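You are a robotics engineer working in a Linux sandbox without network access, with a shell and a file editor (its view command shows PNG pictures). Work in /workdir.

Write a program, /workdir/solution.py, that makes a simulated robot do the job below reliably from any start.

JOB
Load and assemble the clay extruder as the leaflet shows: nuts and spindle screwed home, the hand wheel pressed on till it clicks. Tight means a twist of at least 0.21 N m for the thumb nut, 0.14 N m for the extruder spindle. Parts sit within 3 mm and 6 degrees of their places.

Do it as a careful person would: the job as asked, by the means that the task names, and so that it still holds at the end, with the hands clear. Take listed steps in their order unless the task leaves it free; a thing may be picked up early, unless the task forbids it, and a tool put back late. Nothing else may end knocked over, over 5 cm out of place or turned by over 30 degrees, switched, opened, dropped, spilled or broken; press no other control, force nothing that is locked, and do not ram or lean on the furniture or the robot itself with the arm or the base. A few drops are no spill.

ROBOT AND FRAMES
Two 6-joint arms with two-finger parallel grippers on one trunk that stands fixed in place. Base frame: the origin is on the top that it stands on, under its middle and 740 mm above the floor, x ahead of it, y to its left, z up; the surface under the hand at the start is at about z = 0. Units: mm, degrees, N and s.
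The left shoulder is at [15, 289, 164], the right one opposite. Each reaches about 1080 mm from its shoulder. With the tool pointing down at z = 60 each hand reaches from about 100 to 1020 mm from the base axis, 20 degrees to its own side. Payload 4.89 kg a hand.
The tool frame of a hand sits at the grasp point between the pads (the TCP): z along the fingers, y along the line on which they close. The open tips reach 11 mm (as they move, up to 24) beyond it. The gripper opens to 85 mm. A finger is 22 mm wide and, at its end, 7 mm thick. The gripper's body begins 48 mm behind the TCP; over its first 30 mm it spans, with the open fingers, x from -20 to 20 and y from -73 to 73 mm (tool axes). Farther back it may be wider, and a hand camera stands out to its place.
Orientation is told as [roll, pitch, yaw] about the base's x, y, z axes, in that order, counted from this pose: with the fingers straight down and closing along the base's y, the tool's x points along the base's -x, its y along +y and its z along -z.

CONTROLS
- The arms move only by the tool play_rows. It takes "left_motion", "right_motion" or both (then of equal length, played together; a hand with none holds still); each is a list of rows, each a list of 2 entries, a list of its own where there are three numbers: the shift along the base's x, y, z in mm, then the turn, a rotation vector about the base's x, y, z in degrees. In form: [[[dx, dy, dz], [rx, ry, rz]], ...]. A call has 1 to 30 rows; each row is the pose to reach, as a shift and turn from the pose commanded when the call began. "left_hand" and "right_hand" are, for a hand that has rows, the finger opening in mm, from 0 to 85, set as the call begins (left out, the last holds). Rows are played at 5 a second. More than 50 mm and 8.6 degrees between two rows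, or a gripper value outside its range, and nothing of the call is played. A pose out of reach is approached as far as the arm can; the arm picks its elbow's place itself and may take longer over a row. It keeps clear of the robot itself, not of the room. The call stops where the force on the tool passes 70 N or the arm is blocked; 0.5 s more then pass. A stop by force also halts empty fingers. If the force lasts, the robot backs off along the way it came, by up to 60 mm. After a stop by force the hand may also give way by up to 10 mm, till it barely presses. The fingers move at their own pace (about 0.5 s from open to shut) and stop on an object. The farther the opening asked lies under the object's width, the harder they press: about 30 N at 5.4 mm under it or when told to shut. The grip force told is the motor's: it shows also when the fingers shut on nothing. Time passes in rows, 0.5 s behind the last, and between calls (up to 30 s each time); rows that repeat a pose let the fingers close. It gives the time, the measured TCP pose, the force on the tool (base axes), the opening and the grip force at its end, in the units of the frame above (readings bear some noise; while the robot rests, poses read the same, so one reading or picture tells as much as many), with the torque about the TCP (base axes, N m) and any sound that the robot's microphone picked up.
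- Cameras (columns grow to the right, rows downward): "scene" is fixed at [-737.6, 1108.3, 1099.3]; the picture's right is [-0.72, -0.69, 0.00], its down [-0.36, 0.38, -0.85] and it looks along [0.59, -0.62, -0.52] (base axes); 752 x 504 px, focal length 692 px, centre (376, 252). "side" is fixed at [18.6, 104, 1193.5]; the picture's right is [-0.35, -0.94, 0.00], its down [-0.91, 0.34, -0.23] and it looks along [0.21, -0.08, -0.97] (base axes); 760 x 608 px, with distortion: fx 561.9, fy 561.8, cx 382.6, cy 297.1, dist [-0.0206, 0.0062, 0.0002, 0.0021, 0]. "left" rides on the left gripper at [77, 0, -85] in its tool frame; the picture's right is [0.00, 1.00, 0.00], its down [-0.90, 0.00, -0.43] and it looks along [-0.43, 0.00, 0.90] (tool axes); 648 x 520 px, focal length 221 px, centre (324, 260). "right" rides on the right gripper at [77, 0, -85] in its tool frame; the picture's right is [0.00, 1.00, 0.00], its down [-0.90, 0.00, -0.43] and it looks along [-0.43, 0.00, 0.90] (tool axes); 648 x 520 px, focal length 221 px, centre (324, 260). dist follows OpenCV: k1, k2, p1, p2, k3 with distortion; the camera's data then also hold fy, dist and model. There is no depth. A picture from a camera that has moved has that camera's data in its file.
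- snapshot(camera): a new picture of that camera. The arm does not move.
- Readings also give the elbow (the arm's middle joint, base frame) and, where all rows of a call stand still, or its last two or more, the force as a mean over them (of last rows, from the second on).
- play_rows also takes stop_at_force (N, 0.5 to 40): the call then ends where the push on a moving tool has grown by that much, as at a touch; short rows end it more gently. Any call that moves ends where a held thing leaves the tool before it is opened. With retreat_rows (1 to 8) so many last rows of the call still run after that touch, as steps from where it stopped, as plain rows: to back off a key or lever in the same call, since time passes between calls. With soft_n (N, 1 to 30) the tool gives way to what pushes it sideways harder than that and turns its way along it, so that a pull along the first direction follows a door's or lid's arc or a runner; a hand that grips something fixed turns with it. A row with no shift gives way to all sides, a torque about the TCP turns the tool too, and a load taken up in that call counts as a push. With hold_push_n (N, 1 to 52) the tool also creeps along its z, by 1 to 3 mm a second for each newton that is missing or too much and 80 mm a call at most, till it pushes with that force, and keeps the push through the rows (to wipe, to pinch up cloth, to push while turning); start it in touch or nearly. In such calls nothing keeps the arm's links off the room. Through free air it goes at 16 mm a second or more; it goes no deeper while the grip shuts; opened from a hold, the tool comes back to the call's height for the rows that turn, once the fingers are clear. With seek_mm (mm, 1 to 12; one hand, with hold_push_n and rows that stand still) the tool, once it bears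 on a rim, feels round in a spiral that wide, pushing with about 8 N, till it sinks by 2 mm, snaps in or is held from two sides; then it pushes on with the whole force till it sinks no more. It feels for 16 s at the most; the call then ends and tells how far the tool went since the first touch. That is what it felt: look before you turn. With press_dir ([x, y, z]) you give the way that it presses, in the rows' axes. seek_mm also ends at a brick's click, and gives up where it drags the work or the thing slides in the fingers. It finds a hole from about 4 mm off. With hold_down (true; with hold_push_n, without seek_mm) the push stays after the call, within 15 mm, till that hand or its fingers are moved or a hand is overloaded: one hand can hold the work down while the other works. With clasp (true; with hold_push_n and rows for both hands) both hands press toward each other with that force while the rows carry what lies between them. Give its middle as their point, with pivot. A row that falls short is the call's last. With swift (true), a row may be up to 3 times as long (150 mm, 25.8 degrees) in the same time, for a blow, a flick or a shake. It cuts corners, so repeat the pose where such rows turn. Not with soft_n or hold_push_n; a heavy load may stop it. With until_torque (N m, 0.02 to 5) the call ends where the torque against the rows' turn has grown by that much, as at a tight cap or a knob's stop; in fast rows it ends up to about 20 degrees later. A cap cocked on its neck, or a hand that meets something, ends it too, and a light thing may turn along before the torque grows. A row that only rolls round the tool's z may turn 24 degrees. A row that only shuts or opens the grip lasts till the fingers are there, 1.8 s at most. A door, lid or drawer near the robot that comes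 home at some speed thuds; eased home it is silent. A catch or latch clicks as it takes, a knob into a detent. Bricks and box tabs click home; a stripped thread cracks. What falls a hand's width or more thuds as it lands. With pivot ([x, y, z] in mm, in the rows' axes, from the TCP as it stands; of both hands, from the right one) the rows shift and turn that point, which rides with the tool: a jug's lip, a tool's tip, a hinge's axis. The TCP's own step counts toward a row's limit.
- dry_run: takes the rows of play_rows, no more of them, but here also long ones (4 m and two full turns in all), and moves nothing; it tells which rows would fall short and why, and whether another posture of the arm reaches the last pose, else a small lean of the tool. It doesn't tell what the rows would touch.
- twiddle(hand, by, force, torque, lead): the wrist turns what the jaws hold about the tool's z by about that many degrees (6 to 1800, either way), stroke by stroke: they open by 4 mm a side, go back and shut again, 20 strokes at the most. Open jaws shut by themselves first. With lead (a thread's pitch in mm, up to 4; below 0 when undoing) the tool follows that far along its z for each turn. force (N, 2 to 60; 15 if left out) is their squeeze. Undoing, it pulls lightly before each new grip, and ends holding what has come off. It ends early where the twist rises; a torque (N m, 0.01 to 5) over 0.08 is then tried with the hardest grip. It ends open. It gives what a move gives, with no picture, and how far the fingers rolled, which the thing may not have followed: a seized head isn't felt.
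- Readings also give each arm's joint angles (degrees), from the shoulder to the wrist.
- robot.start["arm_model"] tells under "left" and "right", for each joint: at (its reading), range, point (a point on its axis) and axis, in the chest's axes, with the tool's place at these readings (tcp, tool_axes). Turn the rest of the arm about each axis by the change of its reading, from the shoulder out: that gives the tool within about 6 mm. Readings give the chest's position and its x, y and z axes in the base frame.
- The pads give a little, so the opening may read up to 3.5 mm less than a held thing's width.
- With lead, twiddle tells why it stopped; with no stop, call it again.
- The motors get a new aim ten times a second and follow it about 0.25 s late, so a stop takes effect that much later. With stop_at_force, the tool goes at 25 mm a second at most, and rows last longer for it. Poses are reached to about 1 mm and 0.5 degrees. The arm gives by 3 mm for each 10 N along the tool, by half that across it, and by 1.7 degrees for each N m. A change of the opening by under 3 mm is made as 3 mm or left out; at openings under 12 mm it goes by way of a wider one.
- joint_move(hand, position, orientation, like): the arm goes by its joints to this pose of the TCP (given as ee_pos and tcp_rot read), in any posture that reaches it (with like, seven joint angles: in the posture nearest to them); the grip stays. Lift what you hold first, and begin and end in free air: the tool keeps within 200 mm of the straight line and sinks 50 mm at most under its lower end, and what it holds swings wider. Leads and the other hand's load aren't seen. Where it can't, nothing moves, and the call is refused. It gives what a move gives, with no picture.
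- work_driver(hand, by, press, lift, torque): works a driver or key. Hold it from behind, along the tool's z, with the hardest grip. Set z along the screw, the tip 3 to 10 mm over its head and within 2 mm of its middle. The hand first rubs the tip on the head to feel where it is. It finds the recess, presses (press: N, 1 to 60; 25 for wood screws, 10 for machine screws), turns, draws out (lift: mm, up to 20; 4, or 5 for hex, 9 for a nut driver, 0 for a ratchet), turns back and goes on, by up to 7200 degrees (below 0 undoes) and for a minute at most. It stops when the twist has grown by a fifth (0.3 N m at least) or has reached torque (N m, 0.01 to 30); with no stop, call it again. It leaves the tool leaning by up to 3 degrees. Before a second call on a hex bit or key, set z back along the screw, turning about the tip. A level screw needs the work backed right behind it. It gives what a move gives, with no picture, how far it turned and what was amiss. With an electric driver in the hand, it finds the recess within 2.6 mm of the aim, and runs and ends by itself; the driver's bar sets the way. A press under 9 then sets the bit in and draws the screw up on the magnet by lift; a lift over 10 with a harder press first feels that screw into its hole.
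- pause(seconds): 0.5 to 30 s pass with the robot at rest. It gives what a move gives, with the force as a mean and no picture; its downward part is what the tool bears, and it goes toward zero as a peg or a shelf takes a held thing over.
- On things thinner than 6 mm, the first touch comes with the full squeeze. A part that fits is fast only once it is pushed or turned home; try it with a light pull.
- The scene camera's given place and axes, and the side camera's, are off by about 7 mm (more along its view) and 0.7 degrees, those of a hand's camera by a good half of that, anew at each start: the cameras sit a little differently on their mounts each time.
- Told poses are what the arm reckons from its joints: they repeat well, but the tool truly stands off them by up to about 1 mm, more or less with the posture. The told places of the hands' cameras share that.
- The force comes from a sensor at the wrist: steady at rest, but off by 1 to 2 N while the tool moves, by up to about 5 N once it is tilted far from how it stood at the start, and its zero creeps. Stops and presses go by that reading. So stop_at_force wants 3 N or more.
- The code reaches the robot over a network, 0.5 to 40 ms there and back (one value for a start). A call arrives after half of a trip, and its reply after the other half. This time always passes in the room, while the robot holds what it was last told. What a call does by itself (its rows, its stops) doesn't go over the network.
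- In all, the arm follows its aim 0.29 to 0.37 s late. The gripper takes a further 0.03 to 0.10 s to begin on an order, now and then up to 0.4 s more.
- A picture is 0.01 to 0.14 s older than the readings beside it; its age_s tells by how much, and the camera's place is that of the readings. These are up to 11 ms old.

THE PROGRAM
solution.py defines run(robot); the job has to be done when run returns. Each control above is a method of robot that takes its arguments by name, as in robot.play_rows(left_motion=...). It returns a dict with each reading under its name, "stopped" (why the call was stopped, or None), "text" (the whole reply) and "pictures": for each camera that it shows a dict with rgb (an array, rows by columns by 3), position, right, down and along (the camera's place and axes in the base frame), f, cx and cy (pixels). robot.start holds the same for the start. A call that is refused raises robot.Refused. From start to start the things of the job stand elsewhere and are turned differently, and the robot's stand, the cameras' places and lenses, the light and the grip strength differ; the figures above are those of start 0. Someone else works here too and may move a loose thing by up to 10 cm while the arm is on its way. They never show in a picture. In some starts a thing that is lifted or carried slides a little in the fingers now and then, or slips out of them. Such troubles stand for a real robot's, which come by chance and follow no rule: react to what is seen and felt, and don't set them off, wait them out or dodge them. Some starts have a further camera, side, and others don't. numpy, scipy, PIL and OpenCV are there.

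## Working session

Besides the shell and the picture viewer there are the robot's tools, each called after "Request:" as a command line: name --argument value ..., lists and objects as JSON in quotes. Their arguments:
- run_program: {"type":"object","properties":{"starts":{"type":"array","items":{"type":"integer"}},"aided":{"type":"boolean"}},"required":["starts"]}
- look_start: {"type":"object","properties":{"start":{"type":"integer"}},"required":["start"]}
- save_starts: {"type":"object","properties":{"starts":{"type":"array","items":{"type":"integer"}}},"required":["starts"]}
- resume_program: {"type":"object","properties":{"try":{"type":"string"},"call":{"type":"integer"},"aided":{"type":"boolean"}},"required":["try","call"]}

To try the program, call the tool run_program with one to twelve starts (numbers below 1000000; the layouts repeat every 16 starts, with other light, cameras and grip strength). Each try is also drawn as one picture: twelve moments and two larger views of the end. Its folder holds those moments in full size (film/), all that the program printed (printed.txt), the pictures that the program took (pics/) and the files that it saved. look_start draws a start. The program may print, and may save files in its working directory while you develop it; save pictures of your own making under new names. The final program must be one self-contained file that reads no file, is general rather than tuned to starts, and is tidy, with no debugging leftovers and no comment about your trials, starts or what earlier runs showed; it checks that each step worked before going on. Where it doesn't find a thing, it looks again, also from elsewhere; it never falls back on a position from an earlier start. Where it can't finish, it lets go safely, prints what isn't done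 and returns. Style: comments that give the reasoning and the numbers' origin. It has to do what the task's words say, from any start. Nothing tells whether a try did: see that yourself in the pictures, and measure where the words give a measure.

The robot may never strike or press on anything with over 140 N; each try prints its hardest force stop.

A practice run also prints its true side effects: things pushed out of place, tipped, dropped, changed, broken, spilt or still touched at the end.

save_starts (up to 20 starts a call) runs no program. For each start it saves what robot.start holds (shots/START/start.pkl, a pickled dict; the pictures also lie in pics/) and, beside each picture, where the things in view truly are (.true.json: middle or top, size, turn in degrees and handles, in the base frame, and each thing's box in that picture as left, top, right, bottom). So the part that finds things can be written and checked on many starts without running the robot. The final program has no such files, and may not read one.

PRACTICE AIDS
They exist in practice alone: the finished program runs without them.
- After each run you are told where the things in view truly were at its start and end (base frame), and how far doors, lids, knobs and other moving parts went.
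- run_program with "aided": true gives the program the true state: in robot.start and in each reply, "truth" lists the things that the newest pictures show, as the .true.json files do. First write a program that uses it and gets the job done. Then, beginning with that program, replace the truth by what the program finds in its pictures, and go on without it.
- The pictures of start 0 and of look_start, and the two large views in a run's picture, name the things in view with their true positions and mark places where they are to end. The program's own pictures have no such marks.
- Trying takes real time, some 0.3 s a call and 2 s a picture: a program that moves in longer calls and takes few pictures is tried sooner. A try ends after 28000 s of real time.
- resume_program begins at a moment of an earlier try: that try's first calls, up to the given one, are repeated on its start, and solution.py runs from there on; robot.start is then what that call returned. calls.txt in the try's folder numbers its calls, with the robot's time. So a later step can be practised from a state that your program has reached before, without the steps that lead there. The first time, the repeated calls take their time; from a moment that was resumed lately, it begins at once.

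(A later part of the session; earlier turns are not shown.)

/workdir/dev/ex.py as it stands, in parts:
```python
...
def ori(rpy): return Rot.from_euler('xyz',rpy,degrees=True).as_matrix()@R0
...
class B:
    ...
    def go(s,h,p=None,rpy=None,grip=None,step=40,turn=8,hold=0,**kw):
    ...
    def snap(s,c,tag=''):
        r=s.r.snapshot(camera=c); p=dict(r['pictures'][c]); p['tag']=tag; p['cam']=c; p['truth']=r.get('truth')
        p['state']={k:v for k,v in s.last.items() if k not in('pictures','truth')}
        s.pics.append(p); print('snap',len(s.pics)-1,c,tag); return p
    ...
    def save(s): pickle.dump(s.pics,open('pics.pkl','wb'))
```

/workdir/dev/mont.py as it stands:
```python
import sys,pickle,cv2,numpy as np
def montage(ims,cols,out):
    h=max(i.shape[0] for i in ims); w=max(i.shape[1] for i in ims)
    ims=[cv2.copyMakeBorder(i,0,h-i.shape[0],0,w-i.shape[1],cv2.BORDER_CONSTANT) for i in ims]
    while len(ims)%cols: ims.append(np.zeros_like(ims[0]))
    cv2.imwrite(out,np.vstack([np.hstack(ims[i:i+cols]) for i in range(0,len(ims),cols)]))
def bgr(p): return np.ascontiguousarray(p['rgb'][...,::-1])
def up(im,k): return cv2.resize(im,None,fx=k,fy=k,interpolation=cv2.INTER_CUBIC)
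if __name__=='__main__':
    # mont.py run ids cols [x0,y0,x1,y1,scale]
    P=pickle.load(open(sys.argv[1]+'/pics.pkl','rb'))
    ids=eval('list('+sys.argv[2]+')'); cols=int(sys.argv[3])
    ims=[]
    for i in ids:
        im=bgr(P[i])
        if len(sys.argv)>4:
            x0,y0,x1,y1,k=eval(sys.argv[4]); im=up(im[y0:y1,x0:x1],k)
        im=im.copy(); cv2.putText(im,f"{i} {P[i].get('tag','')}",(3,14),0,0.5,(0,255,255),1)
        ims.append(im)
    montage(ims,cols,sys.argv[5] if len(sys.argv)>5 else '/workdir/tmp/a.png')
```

View /workdir/tmp/a.png

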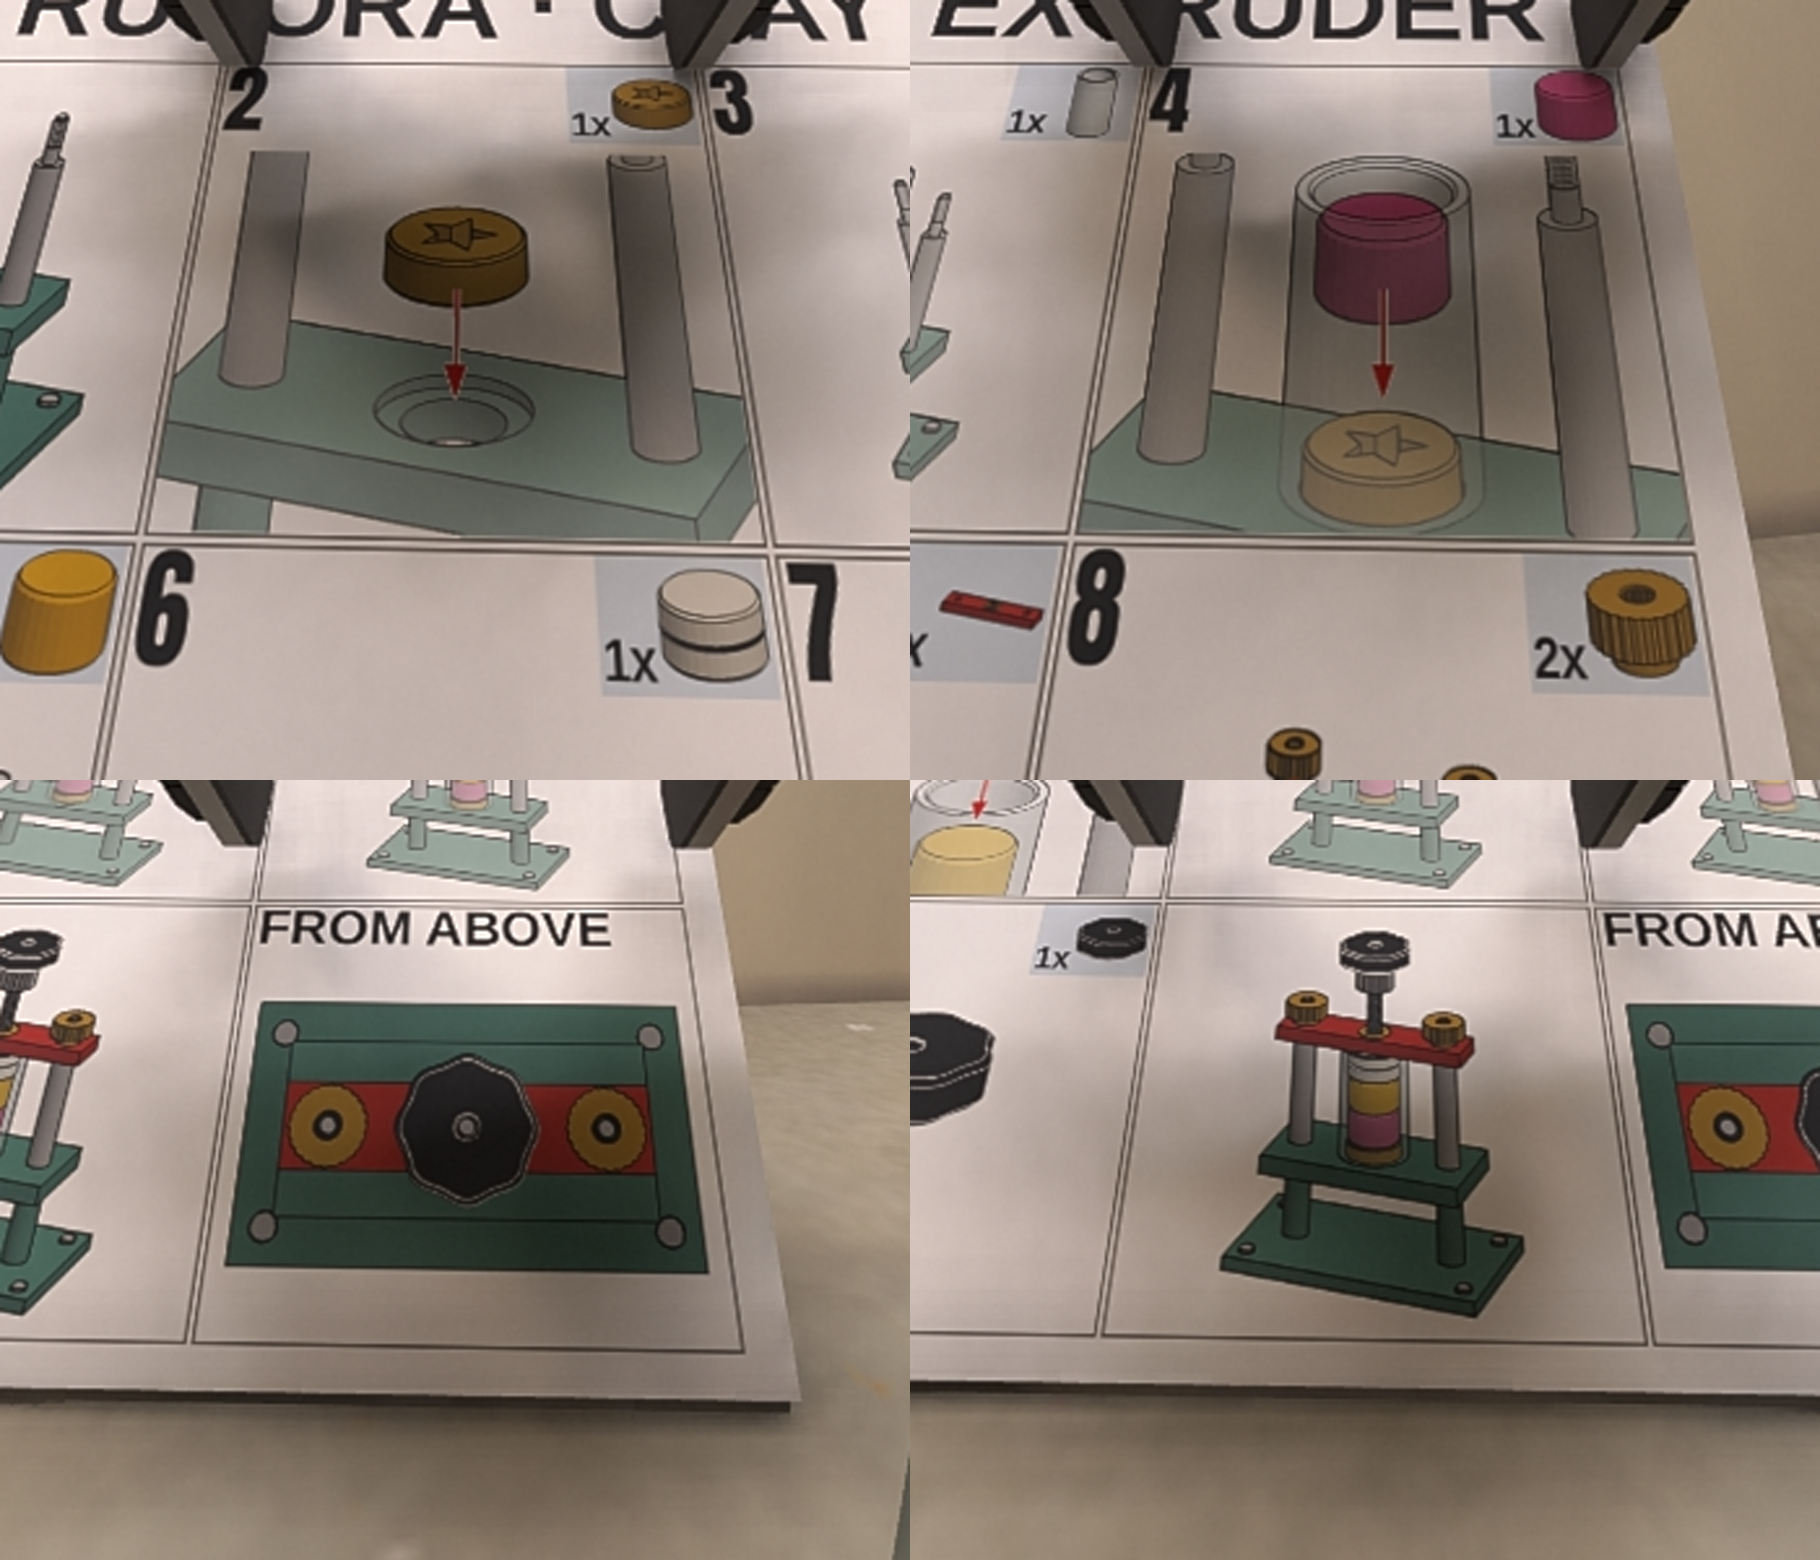

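View /workdir/tmp/b.png

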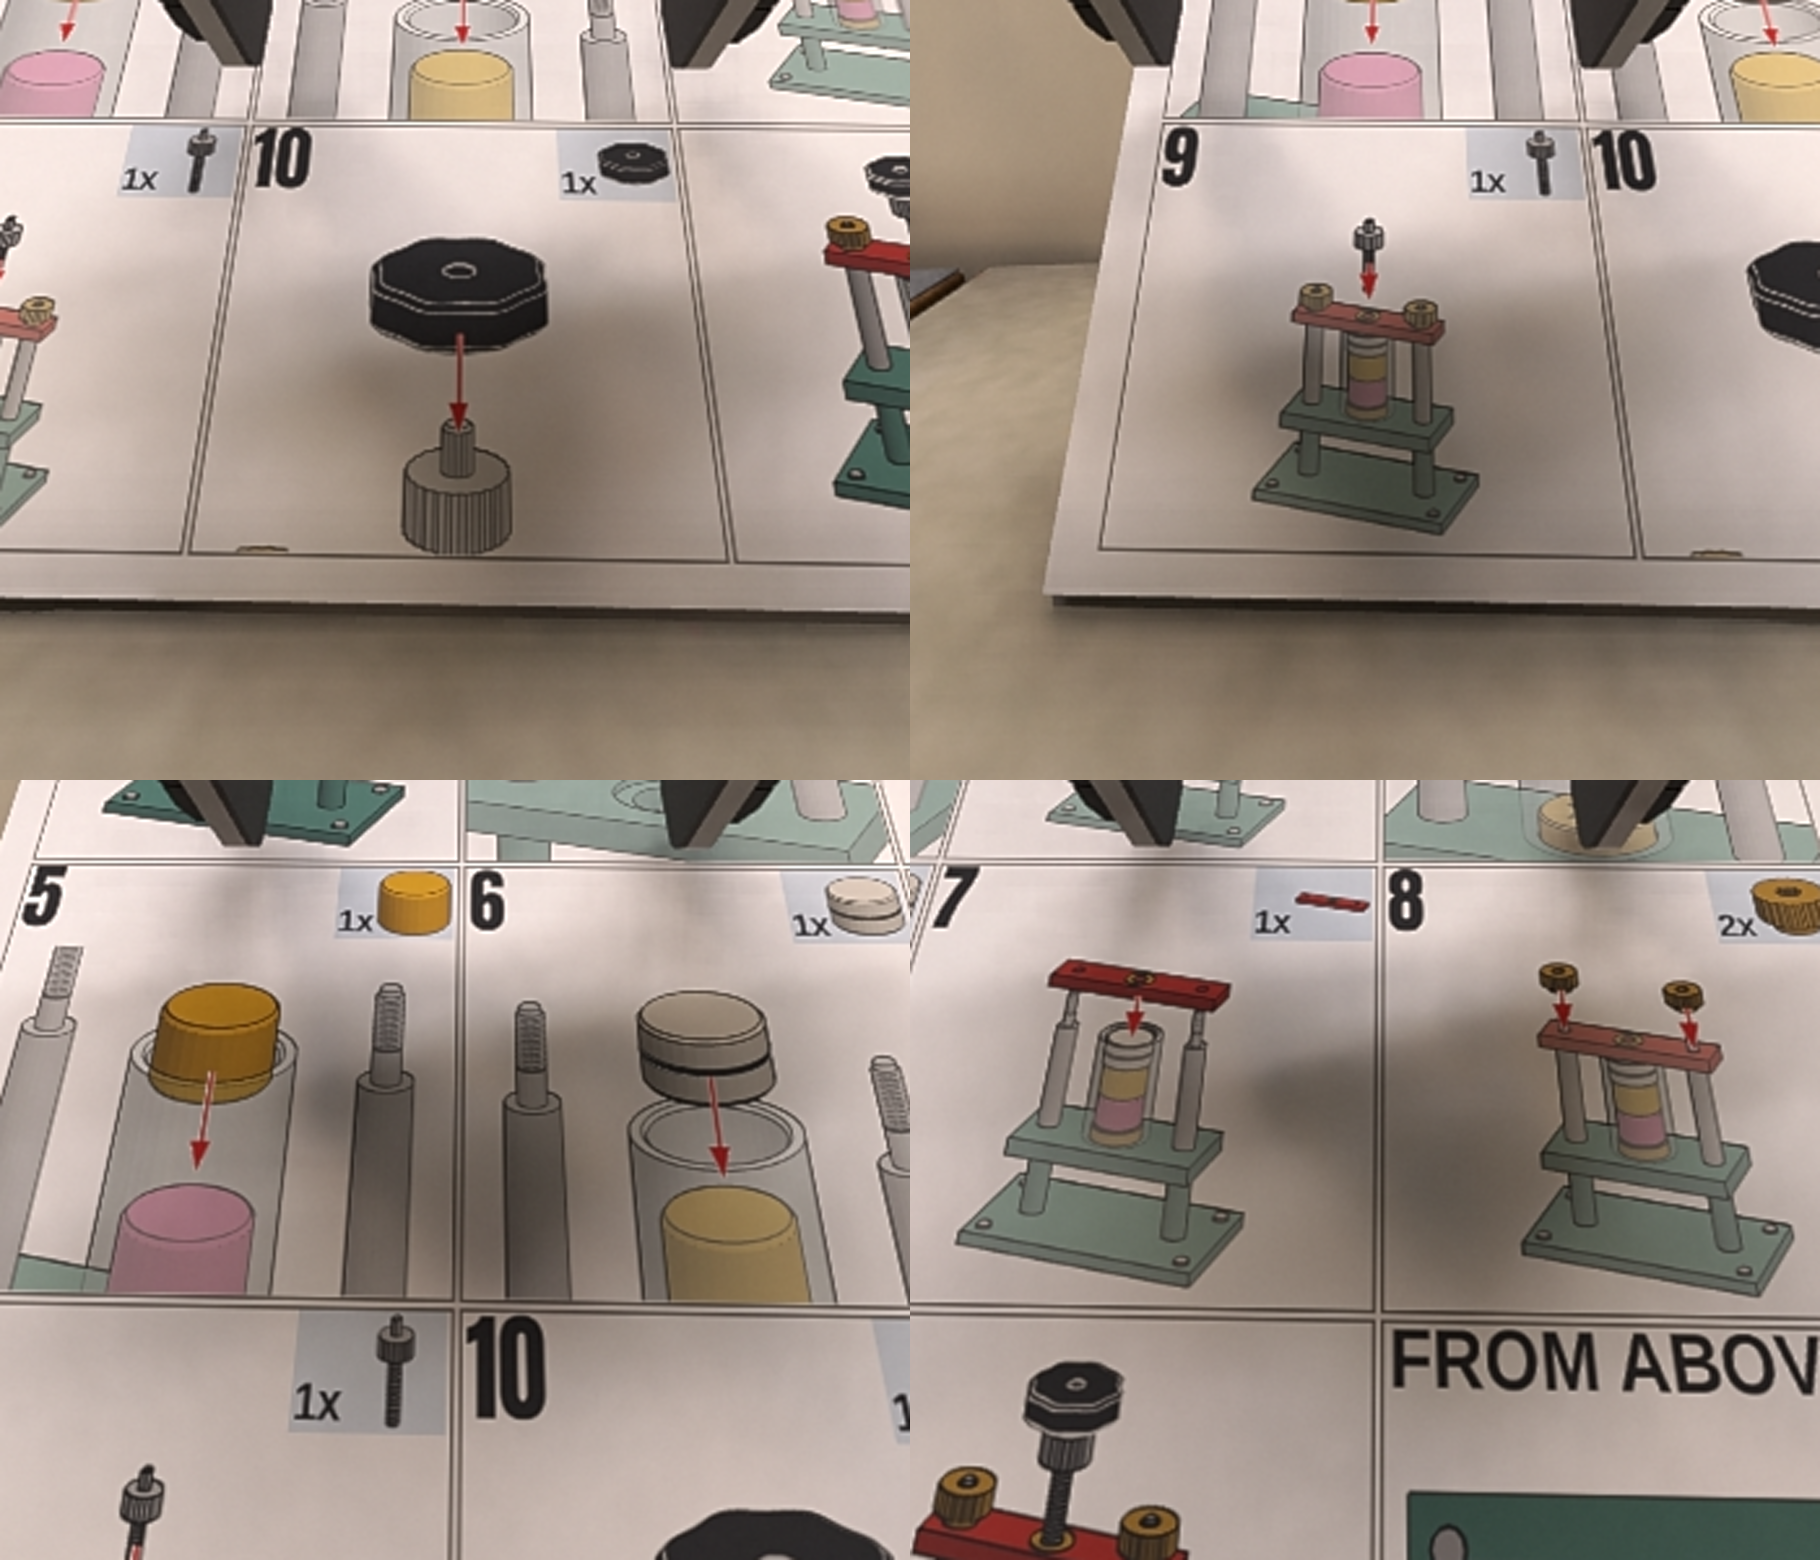

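View /workdir/tmp/c.png

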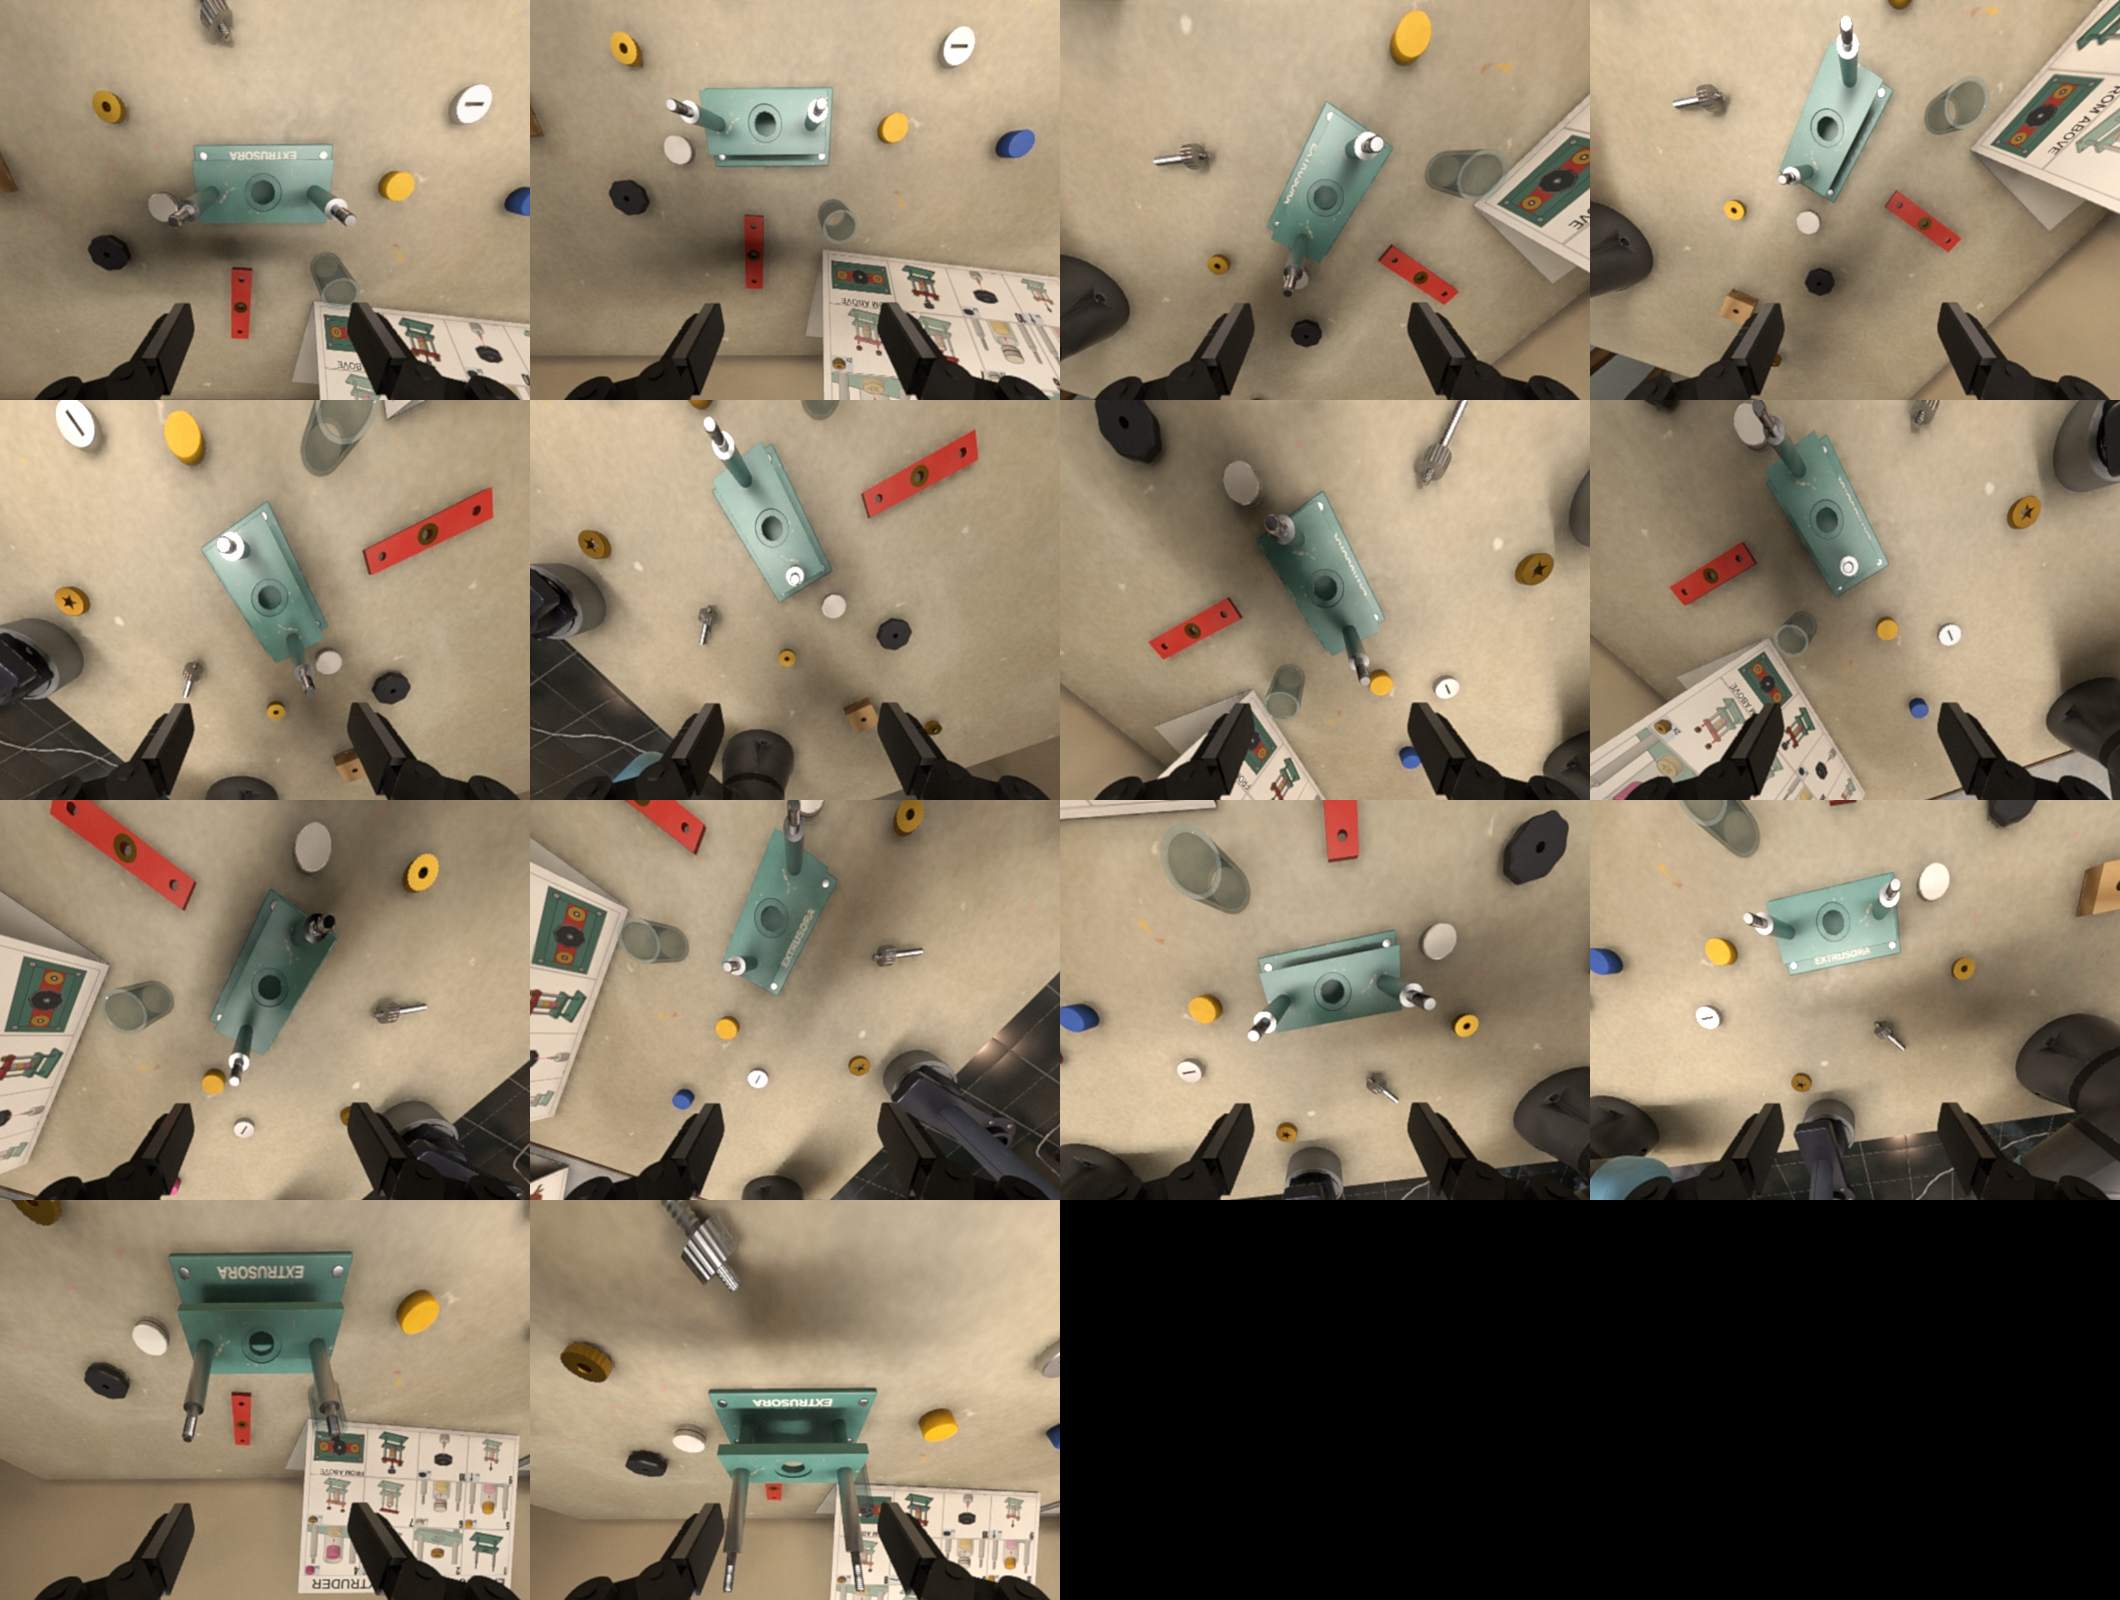

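```bash
cd /workdir; python3 dev/mont.py runs/003_start0 "[20,21,8,9]" 2 "200,30,460,290,3.6" tmp/a.png;  python3 dev/mont.py runs/003_start0 "range(22,28)" 3 "140,250,510,520,1.8" tmp/b.png
```

```text
(no output)
```

View /workdir/tmp/a.png

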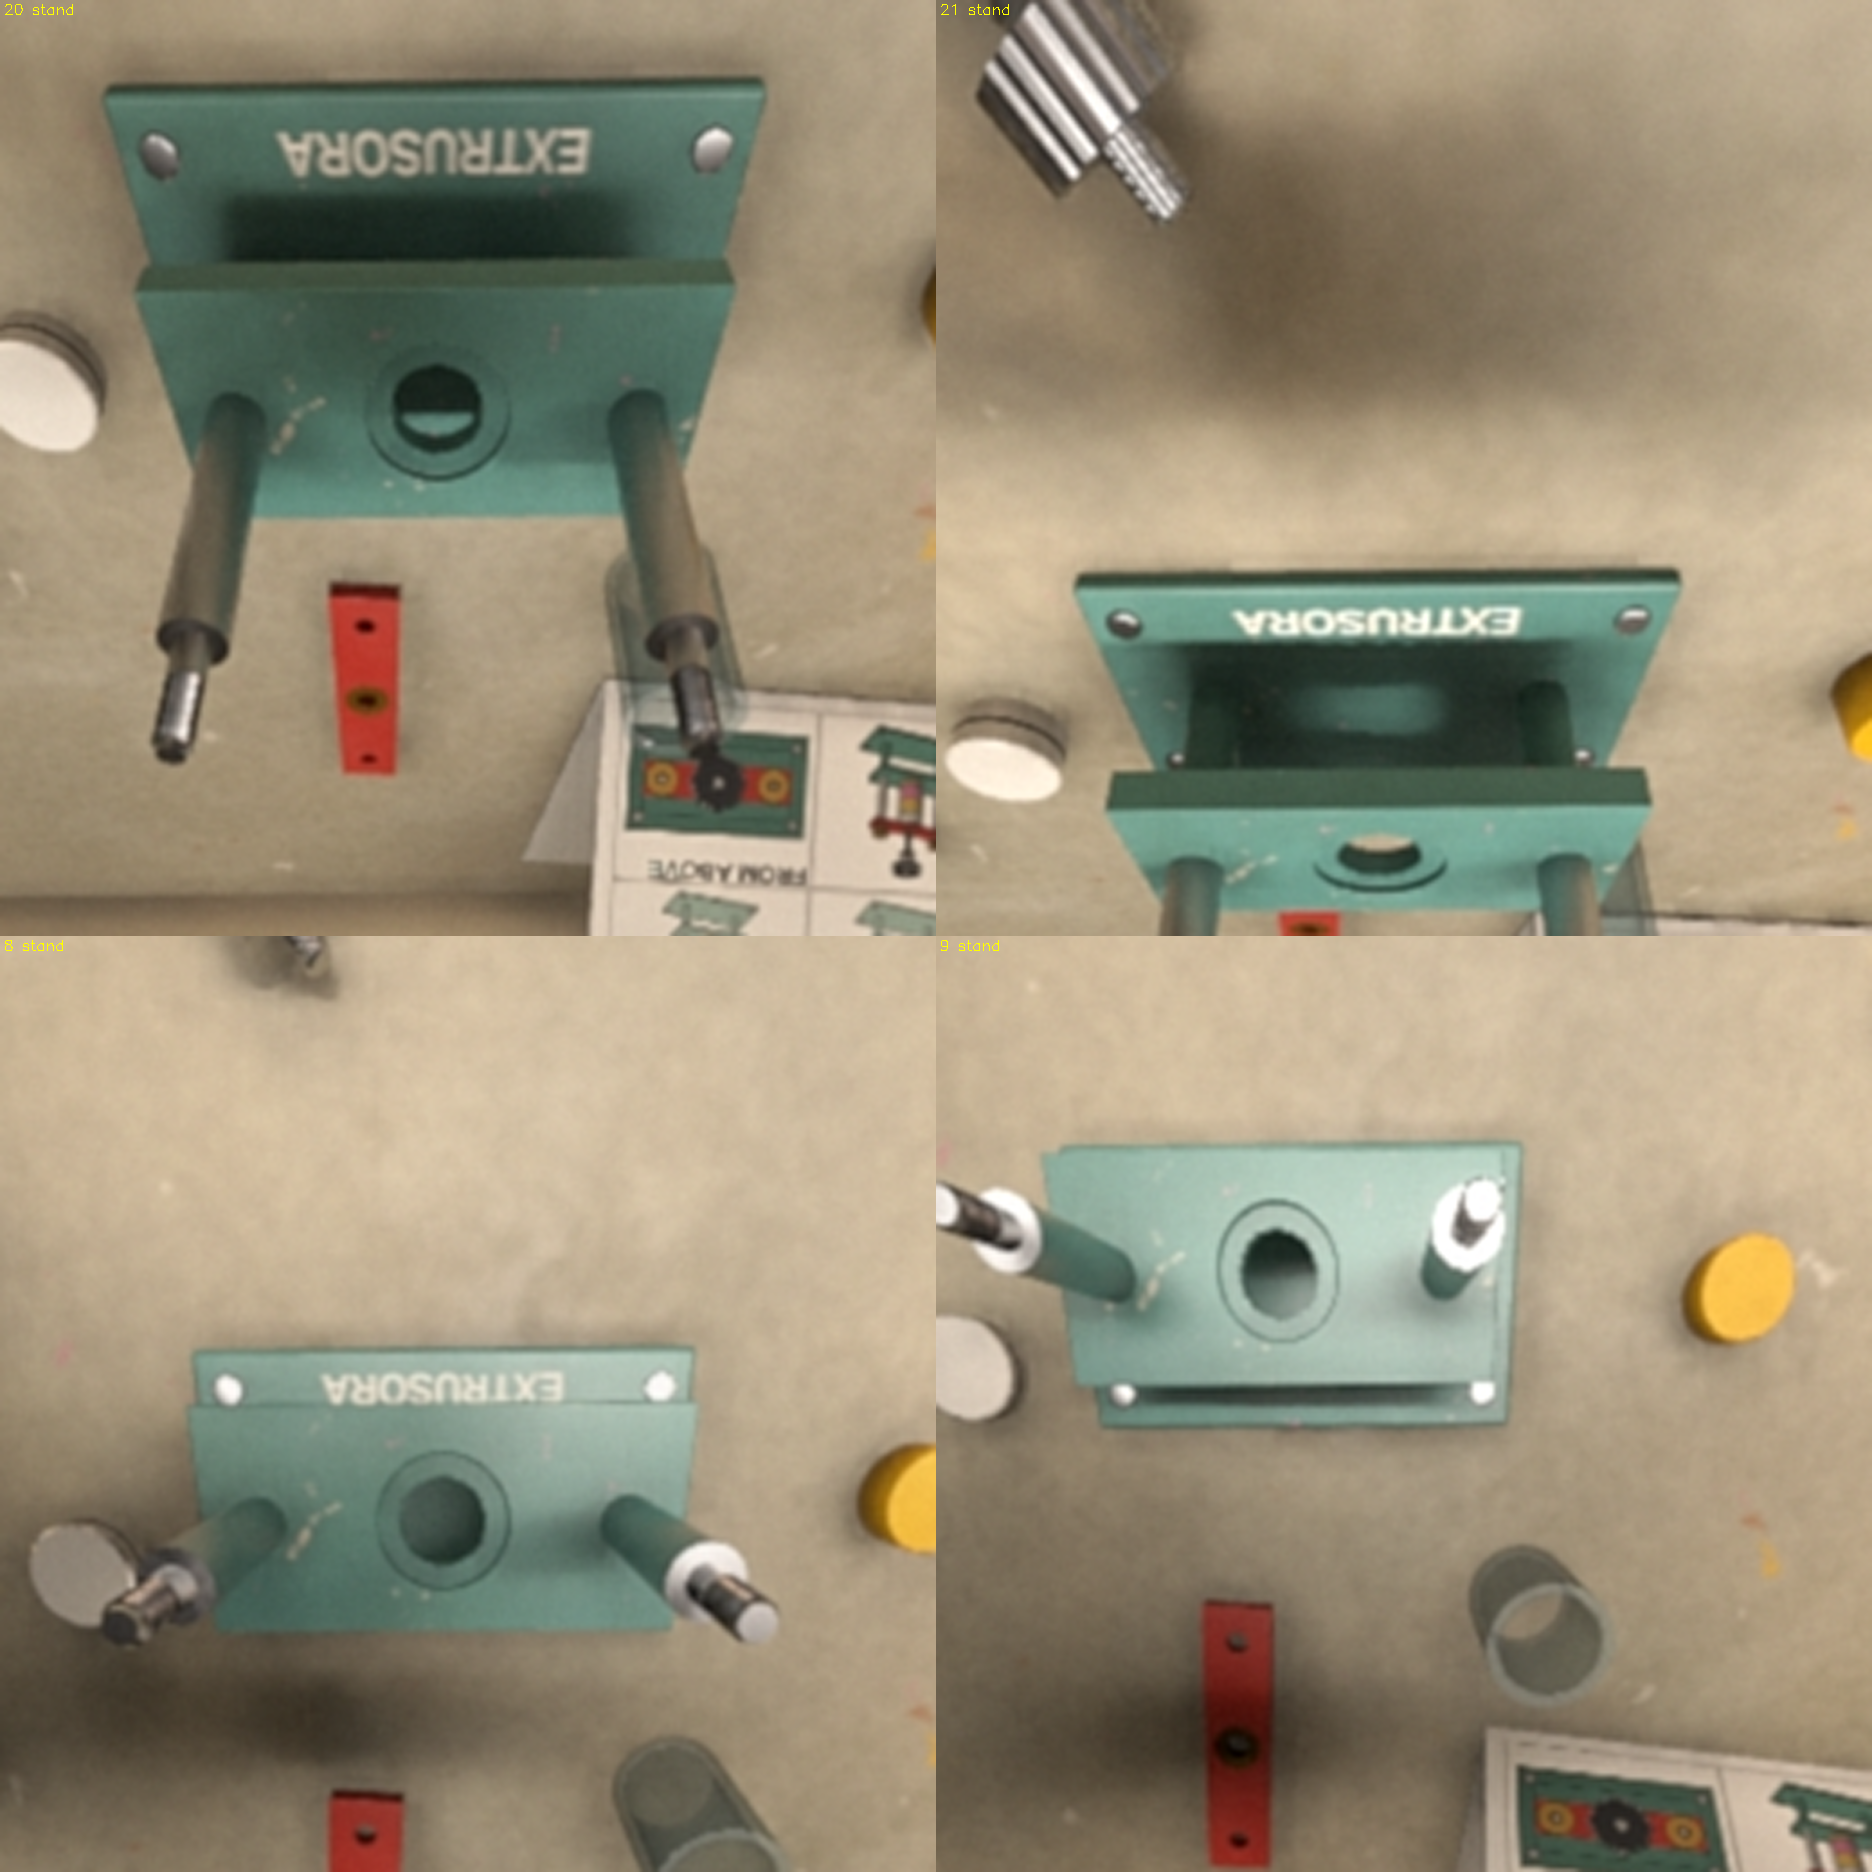

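View /workdir/tmp/b.png

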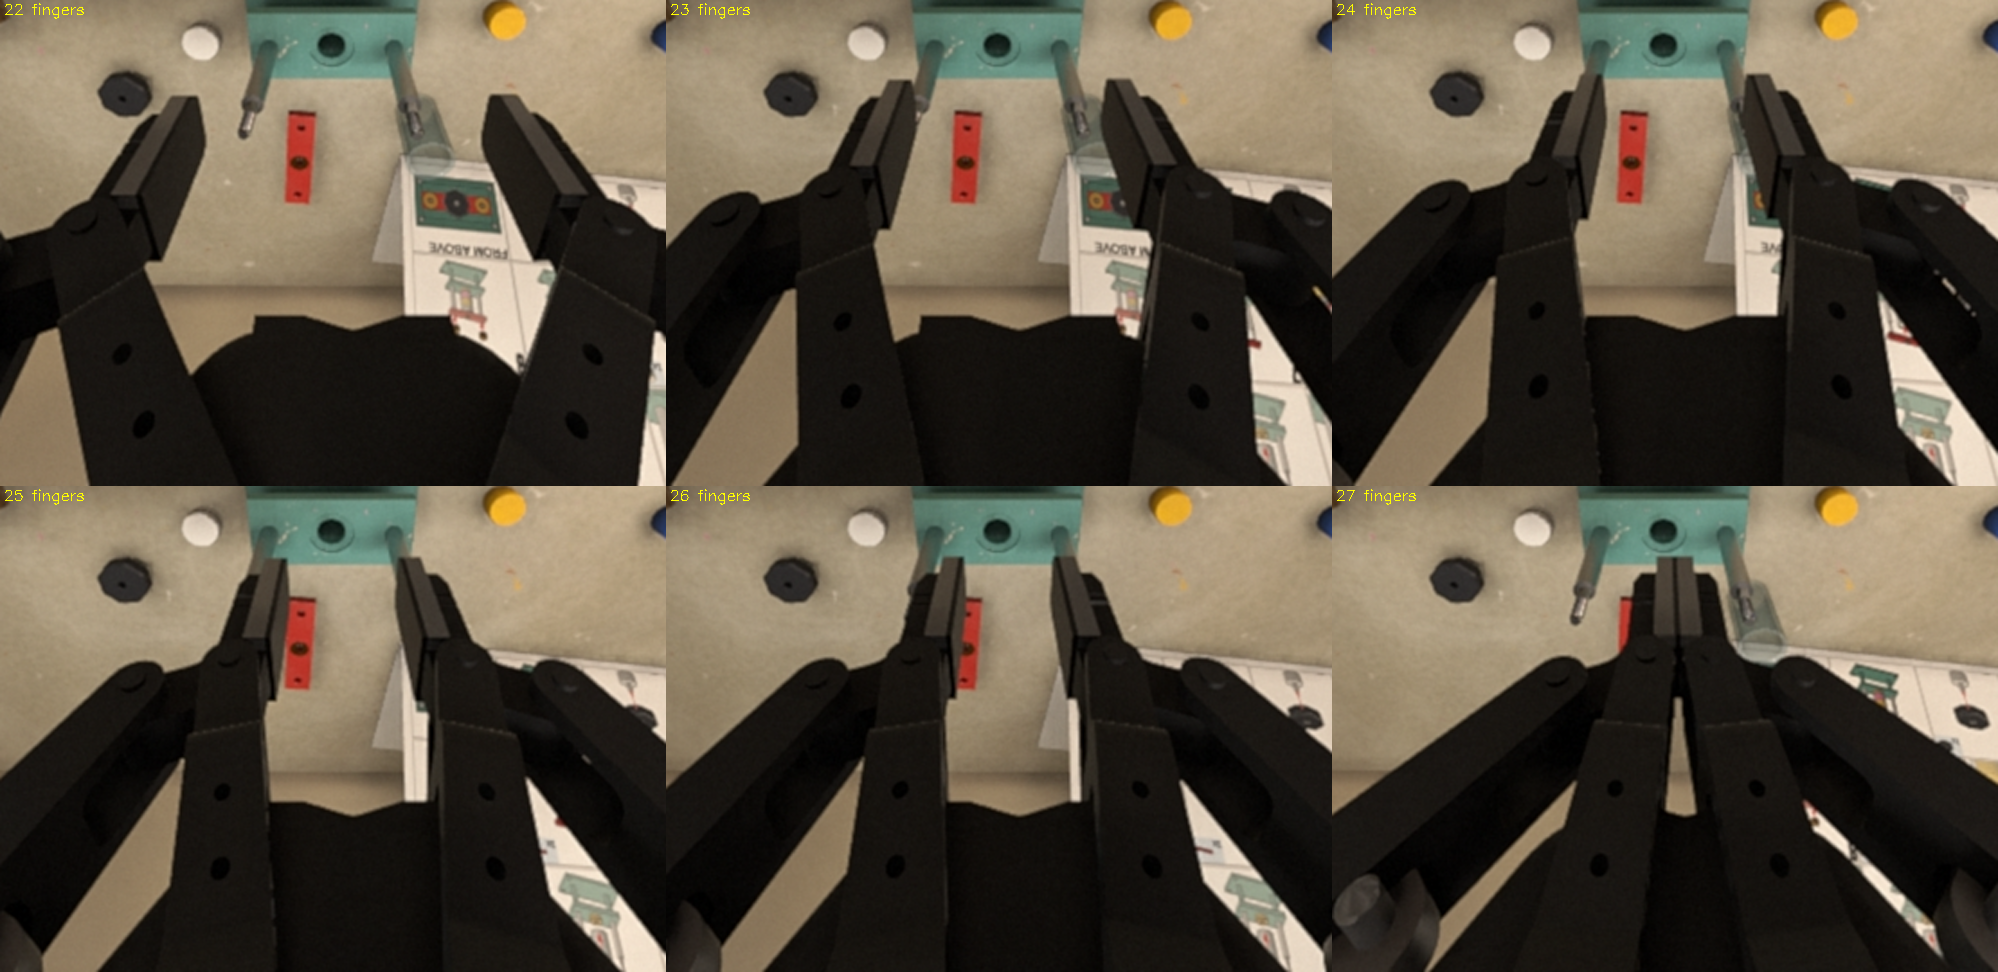

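```bash
cd /workdir; cat > dev/ba0.py <<'EOF'
import sys; sys.path.insert(0,'/workdir/dev')
from mont import *
from scipy.optimize import least_squares
from scipy.spatial.transform import Rotation as Rot
P=pickle.load(open('/workdir/runs/003_start0/pics.pkl','rb'))
names='cx cy yaw bL bW bT sL sW sz sb boL boW boz pp pz tz'.split()
x0=dict(cx=315,cy=-80,yaw=0,bL=80,bW=45,bT=8,sL=66,sW=30,sz=70,sb=56,boL=70,boW=35,boz=10,pp=50,pz=150,tz=178)
def pt(q,k,sx,sy):
    v={'base':(sx*q['bW'],sy*q['bL'],q['bT']),'base0':(sx*q['bW'],sy*q['bL'],0),'shelf':(sx*q['sW'],sy*q['sL'],q['sz']),'shelf0':(sx*q['sW'],sy*q['sL'],q['sb']),
       'bolt':(sx*q['boW'],sy*q['boL'],q['boz']),'rec':(0,0,q['sz']),'sh':(0,sy*q['pp'],q['pz']),'top':(0,sy*q['pp'],q['tz'])}[k]
    return Rot.from_euler('z',q['yaw'],degrees=True).apply(v)+[q['cx'],q['cy'],0]
obs={(20,0,0):[('base',-1,-1,105,100),('base',-1,1,765,90),('shelf',-1,-1,137,293),('shelf',-1,1,735,283),('shelf0',-1,-1,150,267),('shelf0',-1,1,725,258),('bolt',-1,-1,158,155),('bolt',-1,1,712,150),('rec',0,0,437,410),('sh',0,-1,192,640),('sh',0,1,682,637),('top',0,-1,170,750),('top',0,1,703,745)],
(21,936,0):[('base',-1,-1,1075,590),('base',-1,1,1682,583),('base0',-1,-1,1080,572),('base0',-1,1,1678,568),('shelf',-1,-1,1107,808),('shelf',-1,1,1652,803),('shelf0',-1,-1,1113,772),('shelf0',-1,1,1645,768),('bolt',-1,-1,1123,622),('bolt',-1,1,1632,618),('bolt',1,-1,1176,760),('bolt',1,1,1585,757),('rec',0,0,1380,862)],
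(8,0,936):[('base',-1,-1,194,1350),('base',-1,1,694,1347),('shelf',-1,-1,188,1405),('shelf',-1,1,696,1402),('shelf',1,-1,217,1631),('shelf',1,1,671,1630),('bolt',-1,-1,229,1388),('bolt',-1,1,660,1386),('rec',0,0,443,1520),('sh',0,-1,175,1585),('sh',0,1,707,1580),('top',0,-1,125,1624),('top',0,1,756,1620)],
(9,936,936):[('shelf',-1,-1,1042,1153),('shelf',-1,1,1508,1148),('shelf',1,-1,1079,1384),('shelf',1,1,1497,1381),('base',-1,1,1522,1142),('base',1,1,1507,1423),('base',1,-1,1100,1428),('bolt',1,-1,1123,1393),('bolt',1,1,1482,1391),('rec',0,0,1278,1270),('sh',0,-1,1003,1230),('sh',0,1,1468,1226),('top',0,1,1484,1198)]}
def proj(p,d,X):
    A=np.stack([p['right'],p['down'],p['along']],1)
    pos=p['position']+A@d[:3]; A=A@Rot.from_rotvec(d[3:],degrees=True).as_matrix()
    c=(X-pos)@A
    return c[...,:2]/c[...,2:]*p['f']+[p['cx']-.5,p['cy']-.5]
def res(x):
    q=dict(zip(names,x[6:])); r=[]
    for (i,ox,oy),L in obs.items():
        for k,sx,sy,u,v in L:
            r+=list(proj(P[i],x[:6],pt(q,k,sx,sy))-(np.array([200,30])+(np.array([u-ox,v-oy])+.5)/3.6-.5))
    return np.r_[r,x[:3]/4*.3,x[3:6]/.4*.3]
s=least_squares(res,np.r_[np.zeros(6),[x0[n] for n in names]])
print(s.x[:6].round(2),dict(zip(names,s.x[6:].round(1).tolist())),np.std(s.fun))
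EOF
python3 dev/ba0.py
```

```text
[-0.34 -1.26 -1.55  0.17 -0.36  0.24] {'cx': 315.4, 'cy': -83.1, 'yaw': 0.0, 'bL': 79.3, 'bW': 43.9, 'bT': 7.9, 'sL': 65.7, 'sW': 29.7, 'sz': 66.0, 'sb': 55.5, 'boL': 69.5, 'boW': 33.0, 'boz': 8.9, 'pp': 50.2, 'pz': 141.1, 'tz': 168.1} 0.46501518759848715
```

```bash
cd /workdir; cat > solution.py <<'EOF'
import sys; sys.path.insert(0,'/workdir/dev')
from ex import *
import time
def run(robot):
    b=B(robot)
    def dry(h,ps,rpy=None):
        p0,Ra=b.cmd[h]; rows=[]
        for p,r in ps:
            rows.append([list(np.array(p)-p0),list(Rot.from_matrix(ori(r)@Ra.T).as_rotvec(degrees=True))])
        t=time.time()
        try:
            r=robot.dry_run(**{h+'_motion':rows}); print('DRY',h,ps,{k:v for k,v in r.items() if k!='truth'},round(time.time()-t,2))
        except robot.Refused as e: print('REF',e)
    Z=[0,0,0]
    dry('right',[([300,-300,250],Z),([300,-300,25],Z)])
    dry('right',[([188,-457,250],Z),([188,-457,25],Z)])
    dry('right',[([214,-484,250],Z),([214,-484,25],Z)])
    dry('right',[([245,-412,250],Z),([245,-412,25],Z)])
    dry('right',[([280,-412,250],Z),([280,-412,25],Z)])
    dry('right',[([280,-412,250],[0,0,170]),([280,-412,25],[0,0,170])])
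    dry('right',[([95,28,250],Z),([95,28,25],Z)])
    dry('right',[([200,28,250],[0,0,170]),([95,28,250],[0,0,170]),([95,28,25],[0,0,170])])
    dry('right',[([200,28,250],[0,0,170]),([0,0,250],[0,0,170]),([0,0,25],[0,0,170])])
    dry('left',[([200,28,250],[0,0,-170]),([95,28,250],[0,0,-170]),([95,28,25],[0,0,-170])])
    dry('left',[([200,28,250],[0,0,-100]),([95,28,250],[0,0,-100]),([95,28,25],[0,0,-100])])
    dry('left',[([300,-300,250],[0,0,-90]),([188,-457,150],[0,0,-90]),([188,-457,25],[0,0,-90])])
    # look at the right hand from the side with the left camera
    b.go('right',[330,-330,330],[0,0,0],grip=85)
    b.go('left',[330,-60,400],[-60,0,0],grip=85)
    b.snap('left','hand')
    b.go('left',[330,-60,400],[0,0,-90]); b.go('left',[300,-120,380],[0,-65,-90],hold=2); b.snap('left','hand')
    b.go('right',rpy=[0,0,90],hold=2); b.snap('left','hand'); b.snap('side')
    b.go('right',rpy=[0,0,90],grip=35,hold=2); b.snap('left','hand')
    b.go('right',rpy=[0,0,-45],hold=2); b.go('right',rpy=[0,0,-90],hold=2); b.snap('left','hand')
    b.go('left',[330,100,330],[0,0,-90]);b.go('left',[330,250,330],[0,0,0])
    b.go('right',[330,-200,330],[0,0,90]); b.go('right',[230,-100,300],[0,0,150],hold=2); b.snap('right','mast')
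    b.go('right',[200,0,250],[0,0,180],hold=2); b.snap('right','mast')
    b.go('right',[150,0,160],[0,-30,180],hold=2); b.snap('right','mast')
    b.go('right',[130,-130,160],[0,-30,130],hold=2); b.snap('right','mast')
    b.go('right',[60,-170,160],[0,-30,90],hold=2); b.snap('right','mast')
    b.snap('scene')
    b.save()
EOF
```

```text
(no output)
```

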